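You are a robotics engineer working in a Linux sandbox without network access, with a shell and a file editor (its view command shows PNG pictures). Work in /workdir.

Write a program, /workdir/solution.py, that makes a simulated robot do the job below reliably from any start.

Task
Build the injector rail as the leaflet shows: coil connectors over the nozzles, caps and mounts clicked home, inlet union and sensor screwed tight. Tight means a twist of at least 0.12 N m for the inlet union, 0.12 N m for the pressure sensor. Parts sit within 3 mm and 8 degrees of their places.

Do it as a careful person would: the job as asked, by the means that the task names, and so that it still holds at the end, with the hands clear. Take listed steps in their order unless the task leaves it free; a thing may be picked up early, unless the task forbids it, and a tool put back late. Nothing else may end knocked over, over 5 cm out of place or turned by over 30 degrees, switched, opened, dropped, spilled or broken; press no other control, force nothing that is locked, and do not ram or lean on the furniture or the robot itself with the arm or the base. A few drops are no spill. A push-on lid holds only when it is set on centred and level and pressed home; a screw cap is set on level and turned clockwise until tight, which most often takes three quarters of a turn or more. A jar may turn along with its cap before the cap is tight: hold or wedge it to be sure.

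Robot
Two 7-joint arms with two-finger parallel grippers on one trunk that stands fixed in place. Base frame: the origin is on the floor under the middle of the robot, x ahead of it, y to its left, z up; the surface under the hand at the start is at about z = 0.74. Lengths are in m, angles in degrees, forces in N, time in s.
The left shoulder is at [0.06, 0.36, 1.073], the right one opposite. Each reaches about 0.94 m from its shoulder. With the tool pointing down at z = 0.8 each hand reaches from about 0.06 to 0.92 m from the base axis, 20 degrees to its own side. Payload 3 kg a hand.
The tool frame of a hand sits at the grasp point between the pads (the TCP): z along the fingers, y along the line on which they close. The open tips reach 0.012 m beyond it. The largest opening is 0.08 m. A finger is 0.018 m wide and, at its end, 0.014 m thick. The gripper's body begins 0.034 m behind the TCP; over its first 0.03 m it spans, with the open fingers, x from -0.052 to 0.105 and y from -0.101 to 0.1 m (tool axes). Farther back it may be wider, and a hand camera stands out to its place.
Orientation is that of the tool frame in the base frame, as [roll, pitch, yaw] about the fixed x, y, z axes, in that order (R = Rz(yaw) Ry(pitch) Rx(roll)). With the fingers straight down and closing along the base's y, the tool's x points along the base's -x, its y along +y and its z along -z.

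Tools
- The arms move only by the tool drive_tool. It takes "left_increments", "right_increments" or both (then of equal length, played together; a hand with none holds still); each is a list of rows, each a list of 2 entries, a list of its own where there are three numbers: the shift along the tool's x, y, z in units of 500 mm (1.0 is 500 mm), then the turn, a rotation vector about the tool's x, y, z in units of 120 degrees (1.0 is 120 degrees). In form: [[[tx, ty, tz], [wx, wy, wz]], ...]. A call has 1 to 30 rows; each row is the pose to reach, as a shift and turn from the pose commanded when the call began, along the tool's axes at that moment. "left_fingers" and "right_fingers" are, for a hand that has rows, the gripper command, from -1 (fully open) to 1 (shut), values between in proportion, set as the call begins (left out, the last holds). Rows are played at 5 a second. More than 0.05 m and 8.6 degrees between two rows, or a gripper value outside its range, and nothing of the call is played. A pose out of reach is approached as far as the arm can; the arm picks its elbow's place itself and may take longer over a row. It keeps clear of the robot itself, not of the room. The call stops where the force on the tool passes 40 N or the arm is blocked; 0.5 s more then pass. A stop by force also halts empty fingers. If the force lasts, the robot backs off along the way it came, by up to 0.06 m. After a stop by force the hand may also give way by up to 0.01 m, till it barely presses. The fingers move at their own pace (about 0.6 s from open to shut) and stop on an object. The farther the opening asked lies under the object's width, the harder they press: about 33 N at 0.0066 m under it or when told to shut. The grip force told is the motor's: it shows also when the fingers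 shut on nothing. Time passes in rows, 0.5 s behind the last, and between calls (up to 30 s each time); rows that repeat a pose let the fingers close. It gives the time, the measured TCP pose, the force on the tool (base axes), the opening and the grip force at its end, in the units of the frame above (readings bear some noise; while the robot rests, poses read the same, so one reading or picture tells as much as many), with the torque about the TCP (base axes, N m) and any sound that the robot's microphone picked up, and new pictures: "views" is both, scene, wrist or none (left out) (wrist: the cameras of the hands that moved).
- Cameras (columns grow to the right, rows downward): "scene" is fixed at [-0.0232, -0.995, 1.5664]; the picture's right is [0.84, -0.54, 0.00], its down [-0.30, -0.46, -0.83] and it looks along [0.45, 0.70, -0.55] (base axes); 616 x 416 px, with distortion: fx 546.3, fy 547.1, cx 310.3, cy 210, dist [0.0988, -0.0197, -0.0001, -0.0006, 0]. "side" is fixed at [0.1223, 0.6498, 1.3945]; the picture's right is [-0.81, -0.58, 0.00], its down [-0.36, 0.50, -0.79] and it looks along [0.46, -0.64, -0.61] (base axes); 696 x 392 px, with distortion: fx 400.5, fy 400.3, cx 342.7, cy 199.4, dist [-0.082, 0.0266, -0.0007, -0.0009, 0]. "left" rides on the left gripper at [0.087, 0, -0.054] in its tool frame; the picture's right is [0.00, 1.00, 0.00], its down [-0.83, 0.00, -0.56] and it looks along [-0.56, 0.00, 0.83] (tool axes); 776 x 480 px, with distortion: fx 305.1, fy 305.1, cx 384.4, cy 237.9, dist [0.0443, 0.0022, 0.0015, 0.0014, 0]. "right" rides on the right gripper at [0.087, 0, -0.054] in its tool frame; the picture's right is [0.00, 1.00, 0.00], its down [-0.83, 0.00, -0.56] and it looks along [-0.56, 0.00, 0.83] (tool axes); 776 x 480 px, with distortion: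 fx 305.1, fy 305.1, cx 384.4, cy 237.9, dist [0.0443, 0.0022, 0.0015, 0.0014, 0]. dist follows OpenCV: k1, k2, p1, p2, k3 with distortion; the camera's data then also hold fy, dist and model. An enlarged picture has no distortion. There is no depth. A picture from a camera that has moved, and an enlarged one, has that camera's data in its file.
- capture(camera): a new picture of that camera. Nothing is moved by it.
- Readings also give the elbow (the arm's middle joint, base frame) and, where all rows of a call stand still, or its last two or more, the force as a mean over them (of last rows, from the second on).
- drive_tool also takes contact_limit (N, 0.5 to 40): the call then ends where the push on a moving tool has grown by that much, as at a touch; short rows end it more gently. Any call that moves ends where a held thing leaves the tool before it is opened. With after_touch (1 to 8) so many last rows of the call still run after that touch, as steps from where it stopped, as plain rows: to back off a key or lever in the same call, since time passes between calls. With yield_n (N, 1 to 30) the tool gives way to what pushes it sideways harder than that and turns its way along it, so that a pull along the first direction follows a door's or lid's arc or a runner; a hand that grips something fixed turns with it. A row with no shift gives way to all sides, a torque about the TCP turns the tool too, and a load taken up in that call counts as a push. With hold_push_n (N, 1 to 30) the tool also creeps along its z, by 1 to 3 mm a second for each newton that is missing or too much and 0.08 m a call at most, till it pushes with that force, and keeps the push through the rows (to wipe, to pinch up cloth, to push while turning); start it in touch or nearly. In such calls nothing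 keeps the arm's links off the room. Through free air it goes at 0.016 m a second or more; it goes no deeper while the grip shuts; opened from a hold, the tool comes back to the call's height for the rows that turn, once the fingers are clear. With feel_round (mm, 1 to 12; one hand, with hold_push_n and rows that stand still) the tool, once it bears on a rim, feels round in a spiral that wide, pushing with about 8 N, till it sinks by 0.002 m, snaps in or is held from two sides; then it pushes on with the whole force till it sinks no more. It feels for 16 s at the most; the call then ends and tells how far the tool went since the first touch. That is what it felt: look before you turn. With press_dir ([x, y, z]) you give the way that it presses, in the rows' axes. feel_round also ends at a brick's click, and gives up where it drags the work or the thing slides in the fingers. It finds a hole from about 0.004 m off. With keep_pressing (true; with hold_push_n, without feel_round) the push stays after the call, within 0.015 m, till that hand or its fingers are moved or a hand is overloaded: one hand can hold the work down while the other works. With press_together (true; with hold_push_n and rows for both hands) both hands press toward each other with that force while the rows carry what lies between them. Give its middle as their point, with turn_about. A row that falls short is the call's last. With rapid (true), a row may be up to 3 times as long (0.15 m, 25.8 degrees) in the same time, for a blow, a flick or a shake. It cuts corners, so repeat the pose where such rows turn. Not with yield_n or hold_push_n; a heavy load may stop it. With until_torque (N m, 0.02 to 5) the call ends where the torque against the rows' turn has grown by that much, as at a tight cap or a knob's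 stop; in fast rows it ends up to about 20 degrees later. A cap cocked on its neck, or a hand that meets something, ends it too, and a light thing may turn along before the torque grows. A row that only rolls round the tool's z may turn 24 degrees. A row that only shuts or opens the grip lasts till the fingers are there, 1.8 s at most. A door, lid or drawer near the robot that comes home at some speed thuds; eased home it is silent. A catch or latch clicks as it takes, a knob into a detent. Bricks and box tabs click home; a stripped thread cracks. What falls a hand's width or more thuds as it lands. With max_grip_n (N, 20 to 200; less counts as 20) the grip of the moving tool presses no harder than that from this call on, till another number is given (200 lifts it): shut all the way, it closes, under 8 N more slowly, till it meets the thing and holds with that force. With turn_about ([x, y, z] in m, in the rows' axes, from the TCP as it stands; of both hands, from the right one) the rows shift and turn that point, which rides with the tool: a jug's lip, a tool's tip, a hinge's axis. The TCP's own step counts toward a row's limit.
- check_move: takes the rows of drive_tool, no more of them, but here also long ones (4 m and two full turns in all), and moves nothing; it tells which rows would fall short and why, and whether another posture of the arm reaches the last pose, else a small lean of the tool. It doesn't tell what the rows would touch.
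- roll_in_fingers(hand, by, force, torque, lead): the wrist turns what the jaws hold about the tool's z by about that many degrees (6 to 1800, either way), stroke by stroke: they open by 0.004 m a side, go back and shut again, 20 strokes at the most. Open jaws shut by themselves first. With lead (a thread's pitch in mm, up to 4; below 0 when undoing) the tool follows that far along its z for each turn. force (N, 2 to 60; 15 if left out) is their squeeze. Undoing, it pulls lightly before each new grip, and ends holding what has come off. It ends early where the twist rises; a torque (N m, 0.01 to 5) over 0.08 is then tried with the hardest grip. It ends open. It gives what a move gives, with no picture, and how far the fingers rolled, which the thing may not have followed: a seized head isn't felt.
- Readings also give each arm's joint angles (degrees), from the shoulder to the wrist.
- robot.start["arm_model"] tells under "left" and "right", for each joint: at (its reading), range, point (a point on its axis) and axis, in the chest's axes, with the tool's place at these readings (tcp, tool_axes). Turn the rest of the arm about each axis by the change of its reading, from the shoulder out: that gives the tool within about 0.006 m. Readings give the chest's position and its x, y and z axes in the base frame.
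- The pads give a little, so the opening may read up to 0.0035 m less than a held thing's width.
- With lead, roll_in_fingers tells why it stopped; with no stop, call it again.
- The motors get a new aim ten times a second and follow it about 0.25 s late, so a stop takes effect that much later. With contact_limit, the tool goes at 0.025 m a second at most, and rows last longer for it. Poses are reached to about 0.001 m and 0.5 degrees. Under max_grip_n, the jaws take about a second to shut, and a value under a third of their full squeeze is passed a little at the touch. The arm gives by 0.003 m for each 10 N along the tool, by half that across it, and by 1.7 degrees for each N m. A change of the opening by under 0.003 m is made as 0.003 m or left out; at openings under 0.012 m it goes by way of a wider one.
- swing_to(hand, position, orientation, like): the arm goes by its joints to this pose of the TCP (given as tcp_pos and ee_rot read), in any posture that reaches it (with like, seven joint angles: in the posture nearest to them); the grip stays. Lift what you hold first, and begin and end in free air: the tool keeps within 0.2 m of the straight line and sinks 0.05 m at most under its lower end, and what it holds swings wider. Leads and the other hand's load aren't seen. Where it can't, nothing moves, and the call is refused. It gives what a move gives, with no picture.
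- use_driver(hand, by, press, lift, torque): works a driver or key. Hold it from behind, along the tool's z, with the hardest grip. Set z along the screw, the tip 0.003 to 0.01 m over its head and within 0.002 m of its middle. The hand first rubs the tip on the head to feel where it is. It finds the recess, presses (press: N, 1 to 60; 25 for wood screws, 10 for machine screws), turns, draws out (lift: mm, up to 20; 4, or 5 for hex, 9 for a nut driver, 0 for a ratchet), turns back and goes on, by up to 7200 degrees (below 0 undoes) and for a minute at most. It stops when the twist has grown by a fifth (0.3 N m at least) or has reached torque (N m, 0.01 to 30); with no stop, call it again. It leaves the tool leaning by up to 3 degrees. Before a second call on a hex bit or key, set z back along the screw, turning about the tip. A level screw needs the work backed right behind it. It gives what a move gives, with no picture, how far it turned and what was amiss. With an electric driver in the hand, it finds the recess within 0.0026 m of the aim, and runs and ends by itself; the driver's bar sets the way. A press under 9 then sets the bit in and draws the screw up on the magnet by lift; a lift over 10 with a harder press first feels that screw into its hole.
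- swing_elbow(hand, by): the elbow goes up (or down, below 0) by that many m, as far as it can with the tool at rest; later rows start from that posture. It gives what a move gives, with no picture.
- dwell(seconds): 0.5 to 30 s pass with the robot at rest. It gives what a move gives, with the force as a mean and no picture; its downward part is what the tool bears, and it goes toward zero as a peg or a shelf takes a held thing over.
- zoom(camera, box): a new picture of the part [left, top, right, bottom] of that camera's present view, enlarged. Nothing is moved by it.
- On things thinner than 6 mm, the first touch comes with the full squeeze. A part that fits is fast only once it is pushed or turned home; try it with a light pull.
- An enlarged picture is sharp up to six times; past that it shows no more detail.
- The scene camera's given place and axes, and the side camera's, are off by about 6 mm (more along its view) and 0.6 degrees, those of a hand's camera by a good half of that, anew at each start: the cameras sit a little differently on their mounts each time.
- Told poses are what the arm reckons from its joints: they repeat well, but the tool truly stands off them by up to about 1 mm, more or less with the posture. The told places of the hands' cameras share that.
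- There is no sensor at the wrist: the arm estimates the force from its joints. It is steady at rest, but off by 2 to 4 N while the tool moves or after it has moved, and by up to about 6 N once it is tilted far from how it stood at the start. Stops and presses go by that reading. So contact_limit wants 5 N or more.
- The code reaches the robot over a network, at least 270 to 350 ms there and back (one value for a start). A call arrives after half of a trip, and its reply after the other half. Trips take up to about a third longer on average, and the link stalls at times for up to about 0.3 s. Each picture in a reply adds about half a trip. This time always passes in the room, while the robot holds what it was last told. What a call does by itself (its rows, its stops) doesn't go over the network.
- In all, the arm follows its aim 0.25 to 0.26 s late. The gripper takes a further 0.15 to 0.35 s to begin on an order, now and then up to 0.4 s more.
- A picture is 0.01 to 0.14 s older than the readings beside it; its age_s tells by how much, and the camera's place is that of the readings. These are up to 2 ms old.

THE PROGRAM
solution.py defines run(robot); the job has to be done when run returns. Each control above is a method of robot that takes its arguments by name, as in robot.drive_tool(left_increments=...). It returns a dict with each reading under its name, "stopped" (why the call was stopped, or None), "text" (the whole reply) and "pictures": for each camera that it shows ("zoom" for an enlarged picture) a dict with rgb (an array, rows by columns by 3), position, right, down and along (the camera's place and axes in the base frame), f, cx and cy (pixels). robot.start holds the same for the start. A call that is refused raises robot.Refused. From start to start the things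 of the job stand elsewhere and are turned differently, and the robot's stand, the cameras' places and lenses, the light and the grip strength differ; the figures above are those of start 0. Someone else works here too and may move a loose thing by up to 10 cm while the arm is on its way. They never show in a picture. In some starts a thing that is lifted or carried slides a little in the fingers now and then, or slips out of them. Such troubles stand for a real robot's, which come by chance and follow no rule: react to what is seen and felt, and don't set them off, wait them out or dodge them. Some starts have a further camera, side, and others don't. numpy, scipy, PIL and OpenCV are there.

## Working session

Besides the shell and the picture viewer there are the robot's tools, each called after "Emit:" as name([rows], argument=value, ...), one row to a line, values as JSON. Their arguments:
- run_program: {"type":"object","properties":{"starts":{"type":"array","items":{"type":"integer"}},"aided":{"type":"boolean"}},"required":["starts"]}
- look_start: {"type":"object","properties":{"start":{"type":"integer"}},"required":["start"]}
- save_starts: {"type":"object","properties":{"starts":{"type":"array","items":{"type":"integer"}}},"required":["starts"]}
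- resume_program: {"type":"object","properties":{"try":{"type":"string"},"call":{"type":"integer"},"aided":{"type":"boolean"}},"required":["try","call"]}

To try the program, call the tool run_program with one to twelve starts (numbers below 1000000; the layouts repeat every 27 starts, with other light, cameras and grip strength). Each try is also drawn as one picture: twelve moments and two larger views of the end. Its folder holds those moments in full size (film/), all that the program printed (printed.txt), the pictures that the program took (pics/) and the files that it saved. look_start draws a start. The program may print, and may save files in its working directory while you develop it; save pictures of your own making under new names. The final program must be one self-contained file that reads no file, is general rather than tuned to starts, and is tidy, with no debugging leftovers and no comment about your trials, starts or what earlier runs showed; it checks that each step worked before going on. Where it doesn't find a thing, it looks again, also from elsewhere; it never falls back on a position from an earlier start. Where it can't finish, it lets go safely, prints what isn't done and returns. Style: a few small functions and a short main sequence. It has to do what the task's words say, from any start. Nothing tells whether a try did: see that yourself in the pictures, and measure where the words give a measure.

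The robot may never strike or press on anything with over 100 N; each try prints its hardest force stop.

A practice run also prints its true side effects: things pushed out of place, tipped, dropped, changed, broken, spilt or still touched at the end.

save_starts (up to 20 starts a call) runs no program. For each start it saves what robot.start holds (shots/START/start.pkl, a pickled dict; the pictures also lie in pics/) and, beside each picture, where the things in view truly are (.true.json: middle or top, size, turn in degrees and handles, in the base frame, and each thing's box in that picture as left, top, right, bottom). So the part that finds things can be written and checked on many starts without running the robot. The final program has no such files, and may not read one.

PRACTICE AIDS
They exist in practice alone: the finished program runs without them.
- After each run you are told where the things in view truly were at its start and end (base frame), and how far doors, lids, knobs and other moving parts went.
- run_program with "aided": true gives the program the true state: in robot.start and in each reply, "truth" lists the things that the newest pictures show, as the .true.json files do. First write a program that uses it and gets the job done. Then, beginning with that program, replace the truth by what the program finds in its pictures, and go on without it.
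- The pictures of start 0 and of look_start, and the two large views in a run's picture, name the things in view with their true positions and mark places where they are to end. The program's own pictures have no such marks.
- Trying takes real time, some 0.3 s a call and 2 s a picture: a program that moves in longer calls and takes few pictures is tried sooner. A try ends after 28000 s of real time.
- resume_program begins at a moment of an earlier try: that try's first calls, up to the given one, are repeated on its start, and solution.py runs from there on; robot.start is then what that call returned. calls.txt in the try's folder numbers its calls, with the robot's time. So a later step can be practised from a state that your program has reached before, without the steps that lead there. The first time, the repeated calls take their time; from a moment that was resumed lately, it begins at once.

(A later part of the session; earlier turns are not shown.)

```bash
cd /workdir/dev; cat src/g_steps.py
```

```text
# ---------------------------------------------------------------- moving about

def rise(arm, height=CRUISE):
    """Goes straight up. After a press, part of the first stroke only takes the push off."""
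    for _ in range(3):
        if arm.tool[2, 3] > height - 5:
            return
        arm.drive(raised(arm.tool, height), step=20, settle=1)
    raise Setback(f"the {arm.name} hand cannot rise")


def lower(arm, goal, **options):
    """Lowers the tool, slowly over the last stretch. Tells why it stopped, if it did."""
    return (arm.drive(moved(goal, 12 * Z), step=5, settle=0, contact_limit=8, **options)
            or arm.drive(goal, step=2, settle=1, contact_limit=8))


def travel(bench, arm, goal):
    for height in CRUISE, CRUISE + 50:
        rise(arm, height)
        if near(arm.tool, goal, 6, 6):
            return
        for route in routes(bench, arm, goal):
            with suppress(Refusal):
                for tool, joints in route:
                    if not near(arm.tool, tool, 6, 6):
                        arm.swing(tool, joints)
                return
    raise Setback(f"the {arm.name} arm has no safe way to go")


def go_over(bench, arm, tool):
    """Parks the other arm and brings this one above a tool pose."""
    bench.errand = arm, raised(tool)
    travel(bench, arm.other, arm.other.park)
    travel(bench, arm, raised(tool))


def calibrate(bench, arm):
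    for x in (400, 440, 480):
        go_over(bench, arm, down((x, 250 * arm.side, TABLE + 160), 0, -30))
        if arm.calibrate():
            return


def scan_from(bench, x, y, yaw=0, mapping=False):
    """Scans the table from above a place, if an arm can safely get there."""
    y = np.clip(y, bench.table.right + 130, bench.table.left - 130)
    arm, tool = bench.arms[int(y < 0)], down((x, y, TABLE + 230), yaw)
    if can_take(bench, arm, tool):
        with suppress(Setback):
            go_over(bench, arm, tool)
            scan(bench, arm, mapping)


def survey(bench):
    for arm in bench.arms:
        calibrate(bench, arm)
        for x, y in (420, 90), (640, 90), (640, 320), (420, 320), (420, 550), (640, 550):
            if bench.table.holds(np.array([x, (y - 80) * arm.side, TABLE]), 0):
                scan_from(bench, x, y * arm.side, mapping=True)


def search_ledges(bench, kind):
    """Looks for a lost part on top of the rail and the plate, and notes the best match."""
    def views(point):
        tools = [(raised(down(point, yaw, -20)), 40) for yaw in range(0, 360, 45)]
        return [(cost, arm, tool) for arm in bench.arms for cost, tool, _ in ranked(bench, arm, tools)]

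    finds = []
    for point in [apply(thing.at, ledge) for thing in bench.loose for ledge in thing.kind.ledges]:
        if visit := best_pick([point], views):
            _, arm, tool = visit
            go_over(bench, arm, tool)
            finds.append(identify(bench.look(arm, point, 50), point, [kind], level=point[2]))
    bench.loose += sorted(filter(None, finds), key=lambda thing: thing.score)[-1:]


def look_round(bench, kind):
    """Looks from where the hand is, then from all sides. Tells whether the rail and all such parts are found."""
    def found():
        return not {RAIL, kind} & set(bench.missing())

    arm = min(bench.arms, key=lambda arm: (arm.parked, not arm.held))
    point = place(arm.tool)
    go_over(bench, arm, arm.tool)
    scan(bench, arm)
    sights = box((420, 570, 720), np.arange(bench.table.right + 150, bench.table.left, 190), [TABLE])
    for yaw, sight in itertools.product((0, 90, -90), sorted(sights, key=lambda sight: norm(sight - point))):
        if not found():
            scan_from(bench, *sight[:2], yaw)
    if kind in bench.missing():
        search_ledges(bench, kind)
    return found()


# ---------------------------------------------------------------- handling parts

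def close_on(arm, thing):
    """Shuts the fingers on a thing and checks by their opening that they have it."""
    held = as_held(thing, arm.tool)
    widths = np.ptp(span(held)), np.ptp(span(thing, arm.tool))
    arm.grip(0)
    if not max(min(widths) - 6, 3) < arm.opening < max(widths) + 3:
        arm.grip(max(widths) + SPARE)
        raise Setback(f"the {arm.name} hand did not get hold of the {thing.kind.name}")
    arm.held = held


def take(arm, thing, tool, opening):
    if lower(arm, tool, opening=opening):
        raise Setback(f"the {arm.name} hand met something beside the {thing.kind.name}")
    close_on(arm, thing)


def let_go(arm):
    if arm.held:
        arm.grip(np.ptp(span(arm.held)) + SPARE)
    rise(arm)


def pick(bench, thing, arm, tool, opening):
    """Picks a part up, unless a last look shows that it lies otherwise than planned for."""
    go_over(bench, arm, tool)
    found = identify(bench.look(arm, thing.middle, 45, but=thing), thing.middle, [thing.kind], level=thing.level)
    if not found:
        bench.loose.remove(thing)
        raise Setback(f"the {thing.kind.name} is not where it was")
    shift, turn = found.middle - thing.middle, rotvec(found.at @ inv(thing.at))[2]
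    changed = norm(shift) > 5 or abs(turn) > 10 or angle(axis(found.at), axis(thing.at)) > 15
    thing.at = found.at
    if not changed:
        take(arm, thing, moved(tool, shift * (1, 1, 0), turn * Z), opening)
        bench.loose.remove(thing)
        rise(arm)


def bare_place(bench, arm, suits=None, keep_off=()):
    """A tool pose at which to set the held part down, if possible such that it suits what comes next."""
    tools = rest_poses(bench, arm, keep_off)
    tools = list(itertools.islice(tools, 40 if suits else 1))
    if not tools:
        raise Setback(f"there is no room for the {arm.held.kind.name}")
    return next((tool for tool in tools if suits and suits(Thing(arm.held.kind, tool @ arm.held.at))), tools[0])


def check_grip(bench, arm):
    """Tells whether the held part sits as before. If not, it is taken over bare table to be measured."""
    at = arm.sight_held()
    steady = arm.held.distance(at) < 2.5
    if not steady:
        go_over(bench, arm, bare_place(bench, arm))
        at = arm.sight_held()
    arm.held.at = at
    return steady


def set_down(bench, arm, **wishes):
    tool = bare_place(bench, arm, **wishes)
    go_over(bench, arm, tool)
    lower(arm, moved(tool, -1 * Z))
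    bench.loose.append(arm.load)
    let_go(arm)


def taking_height(held):
    """How far up a part held across the other hand has to grip to clear the holding fingers."""
    return max(held.kind.top, apply(inv(held.at), box((-9, 9), [0], (-6, TIP)))[:, 2].max() + TIP + 0.6)


def can_hand_over(bench, giver, seat):
    held = giver.held
    return (held.kind.flank and angle(axis(held.at), -X) < 25 and taking_height(held) < held.kind.top + 4.5
            and seat_pose(bench, giver.other, seat, from_above(held.kind)))


def hand_over(bench, giver, seat):
    """Passes a part held across by its foot to the other hand, which takes it by its top."""
    def taking(part):
        return down(apply(part.at, taking_height(giver.held) * Z), bearing(-axis(part.at)), part.tilt)

    taker, kind = giver.other, seat.kind
    point = max(box((420, 480, 540, 600), [0], [CRUISE + 25]),
                key=lambda point: min(norm((bench.rail.cloud - point)[:, :2], axis=1).min(), 80))
    meeting = down(point, -90 * giver.side, 45)
    go_over(bench, giver, meeting)
    check_grip(bench, giver)
    if not can_hand_over(bench, giver, seat):
        return
    go_over(bench, giver, meeting)
    part = giver.load
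    travel(bench, taker, taking(part) @ pose(-90 * Z))
    try:
        taker.reach(taking(part) @ pose(-28 * Z), step=20, opening=36)
        view = taker.look(part.middle, 32)
        view.screens.append((finger_shape(round(giver.opening)), giver.tool))
        score, part.at = fit(view, kind.shape, [part.at], 6, (2, 2, 2, 1, 1, 1), unit(part.middle - view.eye))
        if score < 0.42 or taker.drive(taking(part), step=4, settle=1, contact_limit=6):
            raise Setback(f"the {kind.name} could not be taken over")
        close_on(taker, part)
    finally:
        empty = giver if taker.held else taker
        empty.grip(36)
        empty.drive(empty.tool @ pose(-60 * Z), step=20, settle=0)


def sight_rail(bench, arm, point, radius):
    """Measures the rail anew, round a point on it."""
    rail = bench.rail
    view = bench.look(arm, apply(rail.at, point), radius, but=rail)
    guesses = [pose(place(rail.at) * (1, 1, 0) + TABLE * Z, (bearing(axis(rail.at, 0)) + turn) * Z)
               for turn in (0, -3, 3, -6, 6)]
    score, rail.at = fit(view, RAIL.shape, guesses, 45 if radius > 70 else 12, FLAT)
    if score < 0.48:
        bench.loose.remove(rail)
    if not near(bench.rail.at, guesses[0], 15):
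        raise Setback("the rail has moved")


def draw_rail_near(bench, goal, arm, tool, opening):
    """Takes the next step to bring all seats within reach: clears the rail's way, or slides it."""
    rail = bench.rail
    if blocking := in_the_way(bench, goal):
        thing, arm, tool, opening = any_pick(bench, blocking)
        pick(bench, thing, arm, tool, opening)
        if arm.held:
            set_down(bench, arm, keep_off=swept(rail, goal))
        return
    hold = inv(rail.at) @ tool
    go_over(bench, arm, tool)
    sight_rail(bench, arm, place(hold), 110)
    take(arm, rail, rail.at @ hold, opening)
    try:
        arm.drive(goal @ hold, step=3, contact_limit=20)
        rail.at = arm.tool @ inv(hold)
    finally:
        let_go(arm)
    sight_rail(bench, arm, place(hold), 110)


# ---------------------------------------------------------------- fitting parts

def aim(bench, arm, seat, height):
    """The tool pose that has the held part in line with its seat, its foot at that height."""
    heading = 0 if seat.kind is COIL else bearing(axis(inv(bench.rail.at) @ arm.load.at, 0))
    return bench.rail.at @ pose((*seat.spot, height), heading * Z) @ inv(arm.held.at)


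def foot_height(bench, arm):
    return place(inv(bench.rail.at) @ arm.load.at)[2]


def go_over_seat(bench, arm, seat):
    if not (planned := seat_pose(bench, arm, seat, arm.held)):
        raise Setback(f"the {seat.kind.name} cannot be put in as it is held")
    go_over(bench, arm, planned[1])


def come_to_seat(bench, arm, seat):
    go_over_seat(bench, arm, seat)
    sight_rail(bench, arm, seat.mouth, 110)
    go_over_seat(bench, arm, seat)
    arm.reach(aim(bench, arm, seat, seat.kind.mouth + 11), step=5, contact_limit=8)


def line_up(bench, arm, seat):
    """Brings the held part just above its seat, measuring the grip and the rail on the way."""
    come_to_seat(bench, arm, seat)
    if not check_grip(bench, arm):
        come_to_seat(bench, arm, seat)
    sight_rail(bench, arm, seat.mouth, 60)
    arm.reach(aim(bench, arm, seat, seat.kind.mouth + 8))


def slide_in(bench, arm, seat):
    """Lowers the held part into its seat, feeling for the way in if it lands on the rim."""
    kind, threaded = seat.kind, seat.kind.joint == "screw"
    depth = kind.home + kind.drop - 2
    arm.drive(aim(bench, arm, seat, depth), step=2, contact_limit=8)
    if foot_height(bench, arm) > kind.mouth - (1.5 if threaded else 3):
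        arm.feel_round()
        height = foot_height(bench, arm)
        if height > kind.mouth + (1.5 if threaded else -2):    # a thread catches at once
            raise Setback(f"the {kind.name} did not go into its seat")
        if kind.joint == "loose" and height > depth + 3:
            arm.drive(moved(arm.tool, (depth - height) * Z), step=2, contact_limit=8)


def tighten(bench, arm, seat):
    """Turns a part on by its broad body, with the fingers clear of the tubes. Tells whether it is tight."""
    seated = bench.seated(seat)
    across = min((seated.at @ down(23 * Z, yaw) for yaw in (0, 180)), key=arm.chain.strain)
    tool = across @ pose(turn=-54 * Z)
    go_over(bench, arm, tool)
    take(arm, seated, tool, 36)
    try:
        return any(arm.twist() for _ in range(4))
    finally:
        let_go(arm)


def press_top(arm, seat, tool):
    """Presses a part home with the tip of a finger. The tool pose is one that would hold it."""
    home = moved(tool, (seat.kind.shape.length - seat.kind.top + TIP) * Z) @ pose(5 * Y)
    arm.clicked = False
    arm.drive(moved(home, 5 * Z), step=5, opening=0, contact_limit=8)
    return arm.press(home) or arm.clicked


def fasten(bench, arm, seat):
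    """Clicks home or spins down the part that the hand holds in its seat, and lets go of it."""
    try:
        if seat.kind.joint == "click":
            arm.press(moved(arm.tool, (seat.kind.home - foot_height(bench, arm)) * Z))
            seat.fastened = arm.clicked
        elif seat.kind.joint == "screw" and norm(arm.held.middle[:2]) < 1.8 and angle(axis(arm.held.at), -Z) < 5:
            seat.spun = True
            arm.run_down()
    finally:
        let_go(arm)


def insert(bench, arm, seat):
    go_over_seat(bench, arm, seat)
    check_grip(bench, arm)
    try:
        line_up(bench, arm, seat)
        arm.clicked = seat.spun = False
        slide_in(bench, arm, seat)
        fasten(bench, arm, seat)
    finally:
        seat.filled = not arm.held


def inspect(bench, seat):
    """Looks whether a part sits in its seat as it should, and takes hold of it again if it is not fast."""
    kind = seat.kind
    if not (visit := best_pick([seat], lambda seat: seat_visits(bench, seat))):
        raise Setback(f"the seat of the {kind.name} is out of reach")
    _, arm, tool, opening = visit
    hold = inv(bench.rail.at) @ tool
    go_over(bench, arm, tool)
    sight_rail(bench, arm, seat.mouth, 80)
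    seated = bench.seated(seat)
    view = bench.look(arm, apply(bench.rail.at, seat.mouth), 80, but=seat)
    view.screens = [screen for screen in view.screens if screen[0] is not RAIL.shape]
    seat.filled = presence(view, bench.rail, seated) > 0.08 or seat.fastened
    if not seat.filled:
        raise Setback(f"the {kind.name} is not in its seat")
    if kind is COIL:
        guesses = [seated.at @ pose(turn=turn * Z) for turn in range(0, 360, 10)]
        at = fit(view, kind.shape, guesses, 1, (0.3, 0.3, 1, 0.5, 0.5, 6))[1]
        if not near(at, seated.at, 3, 5):
            seat.filled = False
            bench.loose.append(Thing(kind, at, level=at[2, 3]))
            raise Setback("the coil sits askew")
    seat.checked = seat.fastened or kind.joint == "loose"
    if kind.joint == "click" and not seat.fastened:
        seat.fastened = press_top(arm, seat, bench.rail.at @ hold)
    elif kind.joint == "screw" and not seat.spun:
        take(arm, seated, bench.rail.at @ hold, opening)
        fasten(bench, arm, seat)
    elif kind.joint == "screw" and not seat.fastened:
        seat.fastened = tighten(bench, arm, seat)


def advance(bench, seat):
    """Takes the next step toward a finished seat."""
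    arm = next((arm for arm in bench.arms if arm.held), None)
    if arm and (seat.filled or arm.held.kind is not seat.kind):
        set_down(bench, arm)
    elif arm and seat_pose(bench, arm, seat, arm.held):
        insert(bench, arm, seat)
    elif arm and can_hand_over(bench, arm, seat):
        hand_over(bench, arm, seat)
    elif arm:
        set_down(bench, arm, suits=lambda thing: any(direct_picks(bench, thing, seat)))
    elif seat.filled:
        inspect(bench, seat)
    elif slide := rail_slide(bench):
        draw_rail_near(bench, *slide)
    else:
        pick(bench, *next_pick(bench, seat))


def complete(bench, seat):
    """Works on a seat until it is checked; after a setback, looks round and goes on from what is seen."""
    upset, setbacks = seat.kind in bench.missing(), 0
    for _ in range(40):
        try:
            if upset and not look_round(bench, seat.kind):
                break
            advance(bench, seat)
            upset = False
        except Setback as setback:
            print(f"Setback: {setback}.")
            arm, goal = bench.errand
            arm.failed.append(goal)
            upset, setbacks = True, setbacks + 1
        if seat.checked or setbacks > 10:
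            break
    for arm in bench.arms:
        arm.failed.clear()
    if not seat.checked:
        raise Setback(f"the {seat.kind.name} could not be fitted")


def stand_clear(bench):
    for arm in bench.arms:
        with suppress(Setback):
            if arm.held:
                set_down(bench, arm)
        with suppress(Setback):
            go_over(bench, arm, arm.park)


def run(robot):
    bench = Bench(robot)
    try:
        survey(bench)
        for seat in bench.seats:
            complete(bench, seat)
        print("The rail is built.")
    except Setback as setback:
        print(f"Stopped: {setback}. Not done:", ", ".join(seat.kind.name for seat in bench.seats if not seat.checked))
    stand_clear(bench)
```

```bash
cd /workdir/dev; cat src/f_plan.py; cat src/e_bench.py
```

```text
# ---------------------------------------------------------------- planning

SPARE = 10              # how much wider than a part the fingers open
PITCHES = (0, 12, -12, 25, -25, -45)


def gap(points, tool, opening):
    """The least distance from the hand to any of the points."""
    local = apply(inv(tool), points)
    local, boxes = local[local[:, 2] < TIP + 15, None], hand_boxes(opening)
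    return norm(local - local.clip(boxes[..., 0], boxes[..., 1]), axis=2).min(initial=15)


def leeway(bench, arm, joints):
    """How far an arm in this posture is from the wall and the stands, and how high above the table."""
    centres, radii = arm.chain.balls(joints)
    return (bench.table.room(centres) - radii).min(), (centres[:, 2] - radii).min() - TABLE


def can_take(bench, arm, tool):
    """Whether an arm can safely have its tool in this pose while the other one is parked."""
    apart = norm((place(tool) - place(arm.other.park))[:2]) > 260
    joints = arm.chain.solve(tool) if apart else None
    return joints is not None and np.greater(leeway(bench, arm, joints), (0, 0.8)).all()


def ranked(bench, arm, tools, but=None):
    """Of (tool pose, opening) pairs, those that an arm can come down to, with their costs; easiest first."""
    rated = []
    for tool, opening in tools:
        failures = [near(raised(tool), goal, 8, 10) for goal in arm.failed if near(raised(tool), goal, 15)]
        if arm.chain.stance(tool)[1] < 725 and sum(failures) < 2:
            room = min(gap(bench.cloud(place(tool), but), tool, opening),
                       bench.table.room(apply(tool, hand_corners(round(opening)))).min())
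            if room > 1.5:
                cost = arm.chain.strain(tool) + 15 / room + norm(rotvec(inv(arm.tool) @ tool)) / 300
                rated.append((cost + len(failures) + sum(failures), tool, opening))
    for cost, tool, opening in sorted(rated, key=first):
        if can_take(bench, arm, tool) and can_take(bench, arm, raised(tool)):
            yield cost, tool, opening


def routes(bench, arm, goal):
    """Ways by which an arm can swing to a goal above all parts, as lists of (tool pose, joint angles)."""
    hub = np.array([480, 200 * arm.side, TABLE + 260])
    for detour in (None, upright, lambda end: raised(end, CRUISE + 60), lambda end: moved(end, (-80, 0, 30)),
                   lambda end: moved(end, hub - place(end)), lambda end: moved(upright(end), hub - place(end)),
                   lambda end: down(hub)):
        stops = [detour(arm.tool), detour(goal), goal] if detour else [goal]
        postures = [arm.chain.solve(tool) for tool in stops]
        if all(joints is not None for joints in postures):
            way = [leeway(bench, arm, joints)
                   for leg in itertools.pairwise([arm.joints, *postures]) for joints in np.linspace(*leg, 16)]
            if (way > np.min([way[0], way[-1], (10, 115)], axis=0) - (5, 15)).all():
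                yield list(zip(stops, postures))


def span(thing, tool=np.eye(4)):
    """From where to where a thing reaches along the line on which the fingers close."""
    x, y, z = apply(inv(tool), thing.cloud).T
    y = y[(abs(x) < 9) & (abs(z) < TIP)]
    return (y.min(), y.max()) if len(y) else (0, 0)


def grasp(thing, point, yaw, pitch):
    """A tool pose that has a thing midway between the fingers, and the opening to come with."""
    tool = down(point, yaw, pitch)
    tips = apply(tool, hand_corners(0)[:8])[:, 2].min()
    tool = moved(tool, max(0, thing.cloud[:, 2].min() + 2 - tips, thing.level + 1.7 - tips) * Z)
    ends = span(thing, tool)
    return tool @ pose(np.mean(ends) * Y), np.ptp(ends) + SPARE


def grasps(thing, skews=(0,)):
    """All ways to take a part: from above if it stands, by its flanks or its ends if it lies."""
    kind = thing.kind
    if thing.lies:
        along, across = axis(thing.at), np.cross(axis(thing.at), Z)
        holds = [(thing.middle + shift * way, bearing(way) + turn)
                 for way in (along, across) for turn in (0, 180) for shift in (0, -6.5, 6.5)]
    else:
        point = thing.middle + (kind.top - kind.shape.length / 2) * Z
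        holds = [(point, bearing(axis(thing.at, 0)) + turn) for turn in range(0, 360, 90 if kind is COIL else 15)]
    return [grasp(thing, point, yaw + skew, pitch) for pitch in PITCHES for skew in skews for point, yaw in holds]


def as_held(thing, tool):
    """A thing in the tool frame, once the closing fingers have squared and centred it."""
    skew = (bearing(axis(tool, 1)) - bearing(axis(thing.at, 2 * thing.lies)) + 45) % 90 - 45
    on_table = thing.middle[2] < TABLE + 30 and (thing.lies or thing.kind is COIL)
    held = Thing(thing.kind, inv(moved(tool, turn=-skew * on_table * Z)) @ thing.at)
    return Thing(held.kind, pose(-np.mean(span(held)) * Y) @ held.at)


def seat_pose(bench, arm, seat, held):
    """(cost, tool pose, opening) for putting a part that is held like this into its seat, or None."""
    seated, opening = bench.seated(seat), np.ptp(span(held)) + SPARE
    cramped = seat.kind.joint == "screw" and bench.table.room(seated.middle + 60 * Z) < 122
    if cramped or angle(axis(held.at), -Z) > 32:
        return None
    tools = [seated.at @ pose(seat.kind.drop * Z, turn * Z) @ inv(held.at)
             for turn in range(0, 360, 360 if seat.kind is COIL else 15)]
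    if seat.kind.joint == "screw":    # the wrist needs room for half a turn
        tools = [tool for tool in tools if abs(arm.chain.stance(tool @ pose(turn=90 * Z))[2] + 45) < 25]
    return next(ranked(bench, arm, [(tool, opening) for tool in tools], but=seat), None)


def from_above(kind, yaw=0):
    """A part in the tool frame, held by its top."""
    return Thing(kind, inv(down(kind.shape.middle * Y + kind.top * Z, yaw)))


def seat_visits(bench, seat):
    """(cost, arm, tool pose, opening) for the ways in which a hand can come straight down to a seat."""
    for arm in bench.arms:
        for yaw in (0, 180) if seat.kind is COIL else (0,):
            if planned := seat_pose(bench, arm, seat, from_above(seat.kind, yaw)):
                yield planned[0], arm, *planned[1:]


def direct_picks(bench, thing, seat):
    """(cost, arm, tool pose, opening) of picks from which a part can go on to its seat."""
    kind = thing.kind
    for arm in bench.arms:
        if thing.tilt < 30:
            for cost, tool, opening in ranked(bench, arm, grasps(thing), but=thing):
                if onward := seat_pose(bench, arm, seat, as_held(thing, tool)):
                    yield cost + onward[0], arm, tool, opening
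                    break
        elif thing.lies and kind.flank:
            by_foot = grasp(thing, apply(thing.at, kind.flank * Z), bearing(axis(thing.at)), 0)
            for cost, tool, opening in ranked(bench, arm, [by_foot], but=thing):
                if onward := seat_pose(bench, arm.other, seat, from_above(kind)):
                    yield cost + onward[0], arm, tool, opening


def best_lean(held):
    """(cost, pitch) at which to set a held part down: upright if it will stay so, else on its side."""
    steady = 3 if held.kind.flank else 25
    tilts = {pitch: angle(axis(down(0 * Z, 0, pitch) @ held.at), Z) for pitch in range(-46, 27)}
    return min(((tilt if tilt < steady else 60 + abs(tilt - 90)) / 5 + abs(pitch) / 50, pitch)
               for pitch, tilt in tilts.items())


def aside_picks(bench, thing, skews=(0,)):
    """(cost, arm, tool pose, opening) of picks from which a part can be set down elsewhere."""
    for arm in bench.arms:
        for cost, tool, opening in ranked(bench, arm, grasps(thing, skews), but=thing):
            yield cost + best_lean(as_held(thing, tool))[0], arm, tool, opening


def best_pick(things, picks):
    """The easiest pick of any of the things as (thing, arm, tool pose, opening), or None."""
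    options = [(cost - 0.7 * (not arm.parked), thing, arm, *rest)
               for thing in things for cost, arm, *rest in picks(thing)]
    return min(options, key=first)[1:] if options else None


def any_pick(bench, parts):
    """A pick to lay one of the parts out better, else to clear away what is beside them."""
    beside = [thing for thing in bench.loose
              if thing.kind.spots and any(norm(thing.middle - part.middle) < 70 for part in parts)]
    pick = (best_pick(parts, lambda thing: aside_picks(bench, thing))
            or best_pick(parts, lambda thing: aside_picks(bench, thing, skews=(-28, -14, 14, 28)))
            or best_pick(beside, lambda thing: aside_picks(bench, thing)))
    if not pick:
        raise Setback("the next part cannot be picked up")
    return pick


def next_pick(bench, seat):
    parts = bench.all(seat.kind)
    return best_pick(parts, lambda thing: direct_picks(bench, thing, seat)) or any_pick(bench, parts)


def free_spots(bench, keep_off=()):
    """Bare places within reach of both arms; roomy and central ones first."""
    spots = box(range(390, 700, 20), range(-240, 241, 20), [TABLE])
    points = np.vstack([thing.cloud[::5] for thing in (*bench.things(), *keep_off)] + [0 * Z])
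    room = norm((spots[:, None] - points)[..., :2], axis=2).min(1)
    order = np.argsort(norm(spots - (480, 0, TABLE), axis=1) - 3 * np.minimum(room, 80))
    return spots[order][(bench.table.holds(spots, 60) & (room > 35))[order]]


def rest_poses(bench, arm, keep_off=()):
    """Tool poses at which an arm can set down what it holds."""
    pitch = best_lean(arm.held)[1]
    opening = np.ptp(span(arm.held)) + SPARE
    lowest = apply(down(0 * Z, 0, pitch), np.vstack([arm.held.cloud, hand_corners(0) + 1.5 * Z]))[:, 2].min()
    for spot in free_spots(bench, keep_off)[:40:2]:
        tools = [(down(spot - lowest * Z, yaw, pitch), opening) for yaw in range(0, 360, 45)]
        for _, tool, _ in ranked(bench, arm, tools):
            yield tool


def workable(bench, at):
    """Whether the seats that are left could all be reached if the rail stood like that."""
    planned = copy(bench)
    planned.loose = [Thing(RAIL, at)]
    for index, seat in enumerate(bench.seats):
        planned.seats = [Seat(earlier.kind, earlier.spot, filled=True) for earlier in bench.seats[:index]]
        if not seat.checked and not any(seat_visits(planned, seat)):
            return False
    return True


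def swept(rail, goal):
    return [Thing(RAIL, moved(rail.at, share * (place(goal) - place(rail.at)), share * rotvec(goal @ inv(rail.at))))
            for share in np.linspace(0.25, 1, 4)]


def in_the_way(bench, goal):
    """The things that the rail would meet on its way to a pose."""
    points = np.vstack([rail.cloud[::3] for rail in swept(bench.rail, goal)])
    return [thing for thing in bench.loose if thing is not bench.rail
            and norm((points[:, None] - thing.cloud[::5])[..., :2], axis=2).min() < 9]


def rail_holds(bench):
    """(cost, arm, tool pose, opening) for taking the rail by its block or by an end; easiest first."""
    rail = bench.rail
    tools = [grasp(rail, apply(rail.at, (x, -11.5, z)), bearing(axis(rail.at, 0)) + turn, pitch)
             for x, z in ((0, 32), (-34, 32), (34, 32), (-96, 19), (96, 19))
             for turn in (0, 180) for pitch in PITCHES]
    return sorted(((cost, arm, *hold) for arm in bench.arms for cost, *hold in ranked(bench, arm, tools)), key=first)


def rail_slide(bench):
    """The least move of the rail that brings all seats well within reach, as (goal, arm, tool pose, opening).

    None if there is no need for one, or no way.
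    """
    rail = bench.rail
    if workable(bench, moved(rail.at, 10 * X)) or not (holds := rail_holds(bench)):
        return None
    moves = box((0, -15, -30, -45, -70, -100, 40), (0, -20, 20, -60, 60), (0, -12, 12, -25, 25))
    for x, y, turn in sorted(moves, key=norm)[1:]:
        goal = moved(rail.at, (x, y, 0), turn * Z)
        if workable(bench, moved(goal, 15 * X)) and all(thing.kind.spots for thing in in_the_way(bench, goal)):
            for _, arm, tool, opening in holds:
                if can_take(bench, arm, goal @ inv(rail.at) @ tool):
                    return goal, arm, tool, opening
    return None


# ---------------------------------------------------------------- what is where

class Table:
    """A map of the table top: where it ends, and where tall things stand along its far side."""

    CELL = 2
    xs, ys = np.arange(150, 1000, CELL), np.arange(-800, 900, CELL)
    grid = np.dstack([*np.meshgrid(xs, ys, indexing="ij"), np.full((len(xs), len(ys)), TABLE)])

    def __init__(self):
        self.votes = np.zeros(self.grid.shape[:2])
        self.near, self.right, self.left = 330, -480, 480
        self.far = np.full(len(self.ys), 700)

    def flatten(self, view, image):
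        """A picture's values laid onto the map."""
        pixels = np.float32(view.project(self.grid))
        return cv2.remap(np.float32(image), pixels[..., 0], pixels[..., 1], cv2.INTER_LINEAR)

    def learn(self, view, things):
        """Adds a view to the map. Where known things lie, there is table too."""
        smooth = view.tensor[..., 0] + view.tensor[..., 2] < 150
        votes = np.where((view.colours["wood"] > 0.5) & smooth, 1, -1) * view.clear()
        self.votes += self.flatten(view, votes) * unit(view.eye - self.grid)[..., 2] ** 6
        covered = np.zeros(self.votes.shape, np.uint8)
        for thing in things:
            cells = ((thing.cloud - self.grid[0, 0]) / self.CELL)[:, 1::-1].astype(np.int32)
            cv2.fillConvexPoly(covered, cv2.convexHull(cells), 1)
        other = (self.votes <= 0) & ~ndimage.maximum_filter(covered > 0, 25)
        beside = self.ys[other[(350 < self.xs) & (self.xs < 750)].mean(0) > 0.85]
        self.right = beside[beside < -380].max(initial=self.ys[0])
        self.left = beside[beside > 480].min(initial=self.ys[-1])
        before = self.xs[other[:, abs(self.ys) < 400].mean(1) > 0.85]
        self.near = before[before < 330].max(initial=self.xs[0])
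        tall = ndimage.grey_opening(other, (5, 50)) & (self.xs > 700)[:, None]
        tall[-1] = True
        self.far = ndimage.grey_opening(self.xs[tall.argmax(0)], 50)

    def room(self, points):
        """How far points are from a wall that may rise beside the table, or from the leaning stands."""
        x, y, z = np.moveaxis(points, -1, 0)
        far = np.interp(y.clip(self.right + 30, self.left - 30), self.ys, self.far)
        lean = np.interp(z - TABLE, (0, 60, 150, 220, 280, 400), (10, 25, 25, 10, 10, 130))
        return np.minimum.reduce([y - min(self.right, -480) + 10, self.left + 10 - y, far + lean - x])

    def holds(self, points, margin):
        x, y, _ = np.moveaxis(points, -1, 0)
        return np.minimum.reduce([self.room(points) - 10, x - self.near, y - self.right]) > margin


class Bench:
    """The arms and all that is known of the table."""

    def __init__(self, robot):
        self.arms = left, right = Arm(robot, "left", 1), Arm(robot, "right", -1)
        left.other, right.other = right, left
        self.errand = left, left.park    # which arm was last sent where
        self.table = Table()
        self.loose = []
        self.seats = [Seat(kind, spot) for kind in LEAFLET for spot in kind.spots]

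    def all(self, kind):
        return [thing for thing in self.loose if thing.kind is kind]

    @property
    def rail(self):
        if not self.all(RAIL):
            raise Setback("the rail is not where it was")
        return self.all(RAIL)[0]

    def seated(self, seat):
        return Thing(seat.kind, self.rail.at @ pose((*seat.spot, seat.kind.home)))

    def things(self, but=None):
        fitted = [self.seated(seat) for seat in self.seats
                  if seat.filled and seat is not but and self.all(RAIL)]
        return [thing for thing in self.loose if thing is not but] + fitted

    def missing(self):
        """The sorts of thing of which not all are accounted for."""
        known = [thing.kind for thing in self.loose + [arm.held for arm in self.arms if arm.held]
                 + [seat for seat in self.seats if seat.filled]]
        return [kind for kind in (RAIL, *LEAFLET) if known.count(kind) < max(len(kind.spots), 1)]

    def cloud(self, point, but=None):
        """Points on all things near a point."""
        points = np.vstack([np.zeros((0, 3))] + [thing.cloud for thing in self.things(but)])
        return points[norm((points - point)[:, :2], axis=1) < 170]

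    def look(self, arm, point=None, radius=0, but=None):
        """A view that knows which things may hide others in it."""
        view = arm.look(point, radius)
        held = [arm.load] if arm.held else []
        view.screens += [(thing.kind.shape, thing.at) for thing in self.things(but) + held
                         if view.shows(thing.cloud[::20]).any()]
        return view


def peaks(image, least, spacing):
    """The places of a map's highest values. The caller may blank more of it meanwhile."""
    while image.max() > least:
        point = Table.grid[np.unravel_index(image.argmax(), image.shape)]
        image[norm(Table.grid - point, axis=2) < spacing] = 0
        yield point


def standing_out(view, thing):
    """The share of bare table round a thing; off the table, how well its foot shows. -1 if it is hidden."""
    shape = thing.kind.shape
    if view.shows(thing.cloud).mean() < 0.65:
        return -1
    if thing.level > TABLE:
        return colour_match(view, shape, thing.at, only=shape.colours[0])
    distance = cv2.distanceTransform(1 - view.silhouette(shape, thing.at), cv2.DIST_L2, 3)
    return max(0.3, view.bare[abs(distance / view.scale(thing.middle) - 3) < 2].mean())


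def right_way_up(view, cap):
    """A standing cap's pose. Upside down, it shows a dark hollow inside a lighter rim."""
    columns, rows = view.project(cap.middle + lathe((8, 9.3), (8, 6.5))).astype(int).clip(0, view.size - 1).T
    rim, inside = tints(view.rgb[rows, columns])[:, 2].reshape(2, -1)
    return pose(cap.middle, 180 * X * (np.median(rim - inside) > 0.3)) @ pose(-CAP.shape.middle)


def identify(view, point, kinds=LEAFLET, reach=20, level=TABLE):
    """The part that a view shows near a point, or None."""
    offsets = view.project(point) - np.moveaxis(np.indices(view.size), 0, -1)
    near = norm(offsets, axis=2).T < reach * view.scale(point)
    best, found = 0, None
    for kind in kinds:
        if kind.colour and view.colours[kind.colour][near].sum() < 40 * view.scale(point) ** 2:
            continue
        for rest in kind.rests:
            slack = (2, 2, 0.8, 4, 4, 6) if kind.sides and 0 < rest[0] < 180 else (2, 2, 0.7, 0.4, 0.4, 6)
            score, at = fit(view, kind.shape, resting(kind, rest, point, level), reach, slack)
            thing = Thing(kind, at, score, level)
            thing.score += 0.3 * standing_out(view, thing) + 0.02 * (rest == kind.rests[0])
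            if thing.score > max(best, 0.68 if kind.colour or level > TABLE else 0.78):
                best, found = thing.score, thing
    if found and found.kind is CAP and not found.lies:
        found.at = right_way_up(view, found)
    return found


def presence(view, rail, seated):
    """How much better a view shows a part in its seat than the edges of the rail that it would hide."""
    shape, at = seated.kind.shape, seated.at
    _, offsets, strengths, _ = edge_peaks(view, RAIL.shape, rail.at, 1.5)
    met = (strengths * (abs(offsets) < 0.45)).max(1, initial=0)
    hidden = shape.hides(apply(inv(at), view.outline(RAIL.shape, rail.at)[0]), apply(inv(at), view.eye), 0.6)
    view.screens.append((RAIL.shape, rail.at))
    score = max(polish(view, shape, at @ pose(turn=turn * Z), (0.2, 0.2, 0.3, 0.1, 0.1, 4))[0]
                for turn in range(0, 360 // (seated.kind.sides or 360), 15))
    return score - met[hidden].sum() / max(hidden.sum(), 1)


def find_large(bench, arm, view):
    """Looks for the rail and the plate, as far as their places are not known."""
    for kind, least in (PLATE, 0.64), (RAIL, 0.52):
        if bench.all(kind):
            continue
        wood, clear = view.colours["wood"], view.clear()
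        filled = ndimage.uniform_filter(bench.table.flatten(view, (1 - wood) * clear), 35)
        bare = ndimage.uniform_filter(bench.table.flatten(view, wood * clear), 130)
        fits = [fit(view, kind.shape, resting(kind, (0, 0), point), 70, FLAT)
                for point in itertools.islice(peaks((filled > 0.8) * (filled + bare), 1.2, 70), 6)]
        score, at = max(fits, key=first, default=(0, None))
        if score > least and standing_out(view, Thing(kind, at)) > 0.4:
            bench.loose.append(Thing(kind, at))
            view.screens += [(thing.kind.shape, thing.at) for thing in bench.things()
                             if norm(thing.middle - place(at)) < 120]


def forget_moved(bench, view):
    """Forgets things where the view shows bare table."""
    for thing in list(bench.loose):
        points = apply(thing.at, thing.kind.shape.face(apply(inv(thing.at), view.eye), 300)[0])
        seen = view.shows(points + 3 * unit(view.eye - points))
        if seen.mean() > 0.5 and norm(thing.middle - view.eye) < 420:
            columns, rows = view.project(points[seen]).astype(int).T
            if view.colours["wood"][rows, columns].mean() > (0.6 if thing.kind.spots else 0.2):
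                bench.loose.remove(thing)
                view.screens = [screen for screen in view.screens if screen[1] is not thing.at]


def find_parts(bench, arm, view):
    """Takes a closer look at whatever lies on the table unexplained."""
    table = bench.table
    steep = unit(view.eye - table.grid)[..., 2] > 0.6
    odd = ndimage.gaussian_filter(table.flatten(view, view.odd()) * steep * table.holds(table.grid, 6), 2)
    for spot in itertools.islice(peaks(odd, 0.4, 20), 25):
        point = view.onto(view.project(spot), (TABLE + 12) * Z)
        found = identify(bench.look(arm, point, 45), point)
        if found:
            rivals = [thing for thing in bench.loose if thing.kind.spots and norm(thing.middle - found.middle) < 14]
            bench.loose = [thing for thing in bench.loose if thing not in rivals]
            bench.loose.append(max([found, *rivals], key=lambda thing: thing.score))
            covered = table.flatten(view, view.silhouette(found.kind.shape, found.at))
            odd[ndimage.maximum_filter(covered, 9) > 0] = 0


def scan(bench, arm, mapping=False):
    """Brings all that this arm's camera shows up to date."""
    view = bench.look(arm)
    forget_moved(bench, view)
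    find_large(bench, arm, view)
    if mapping:
        bench.table.learn(view, bench.all(RAIL) + bench.all(PLATE))
    find_parts(bench, arm, view)
```

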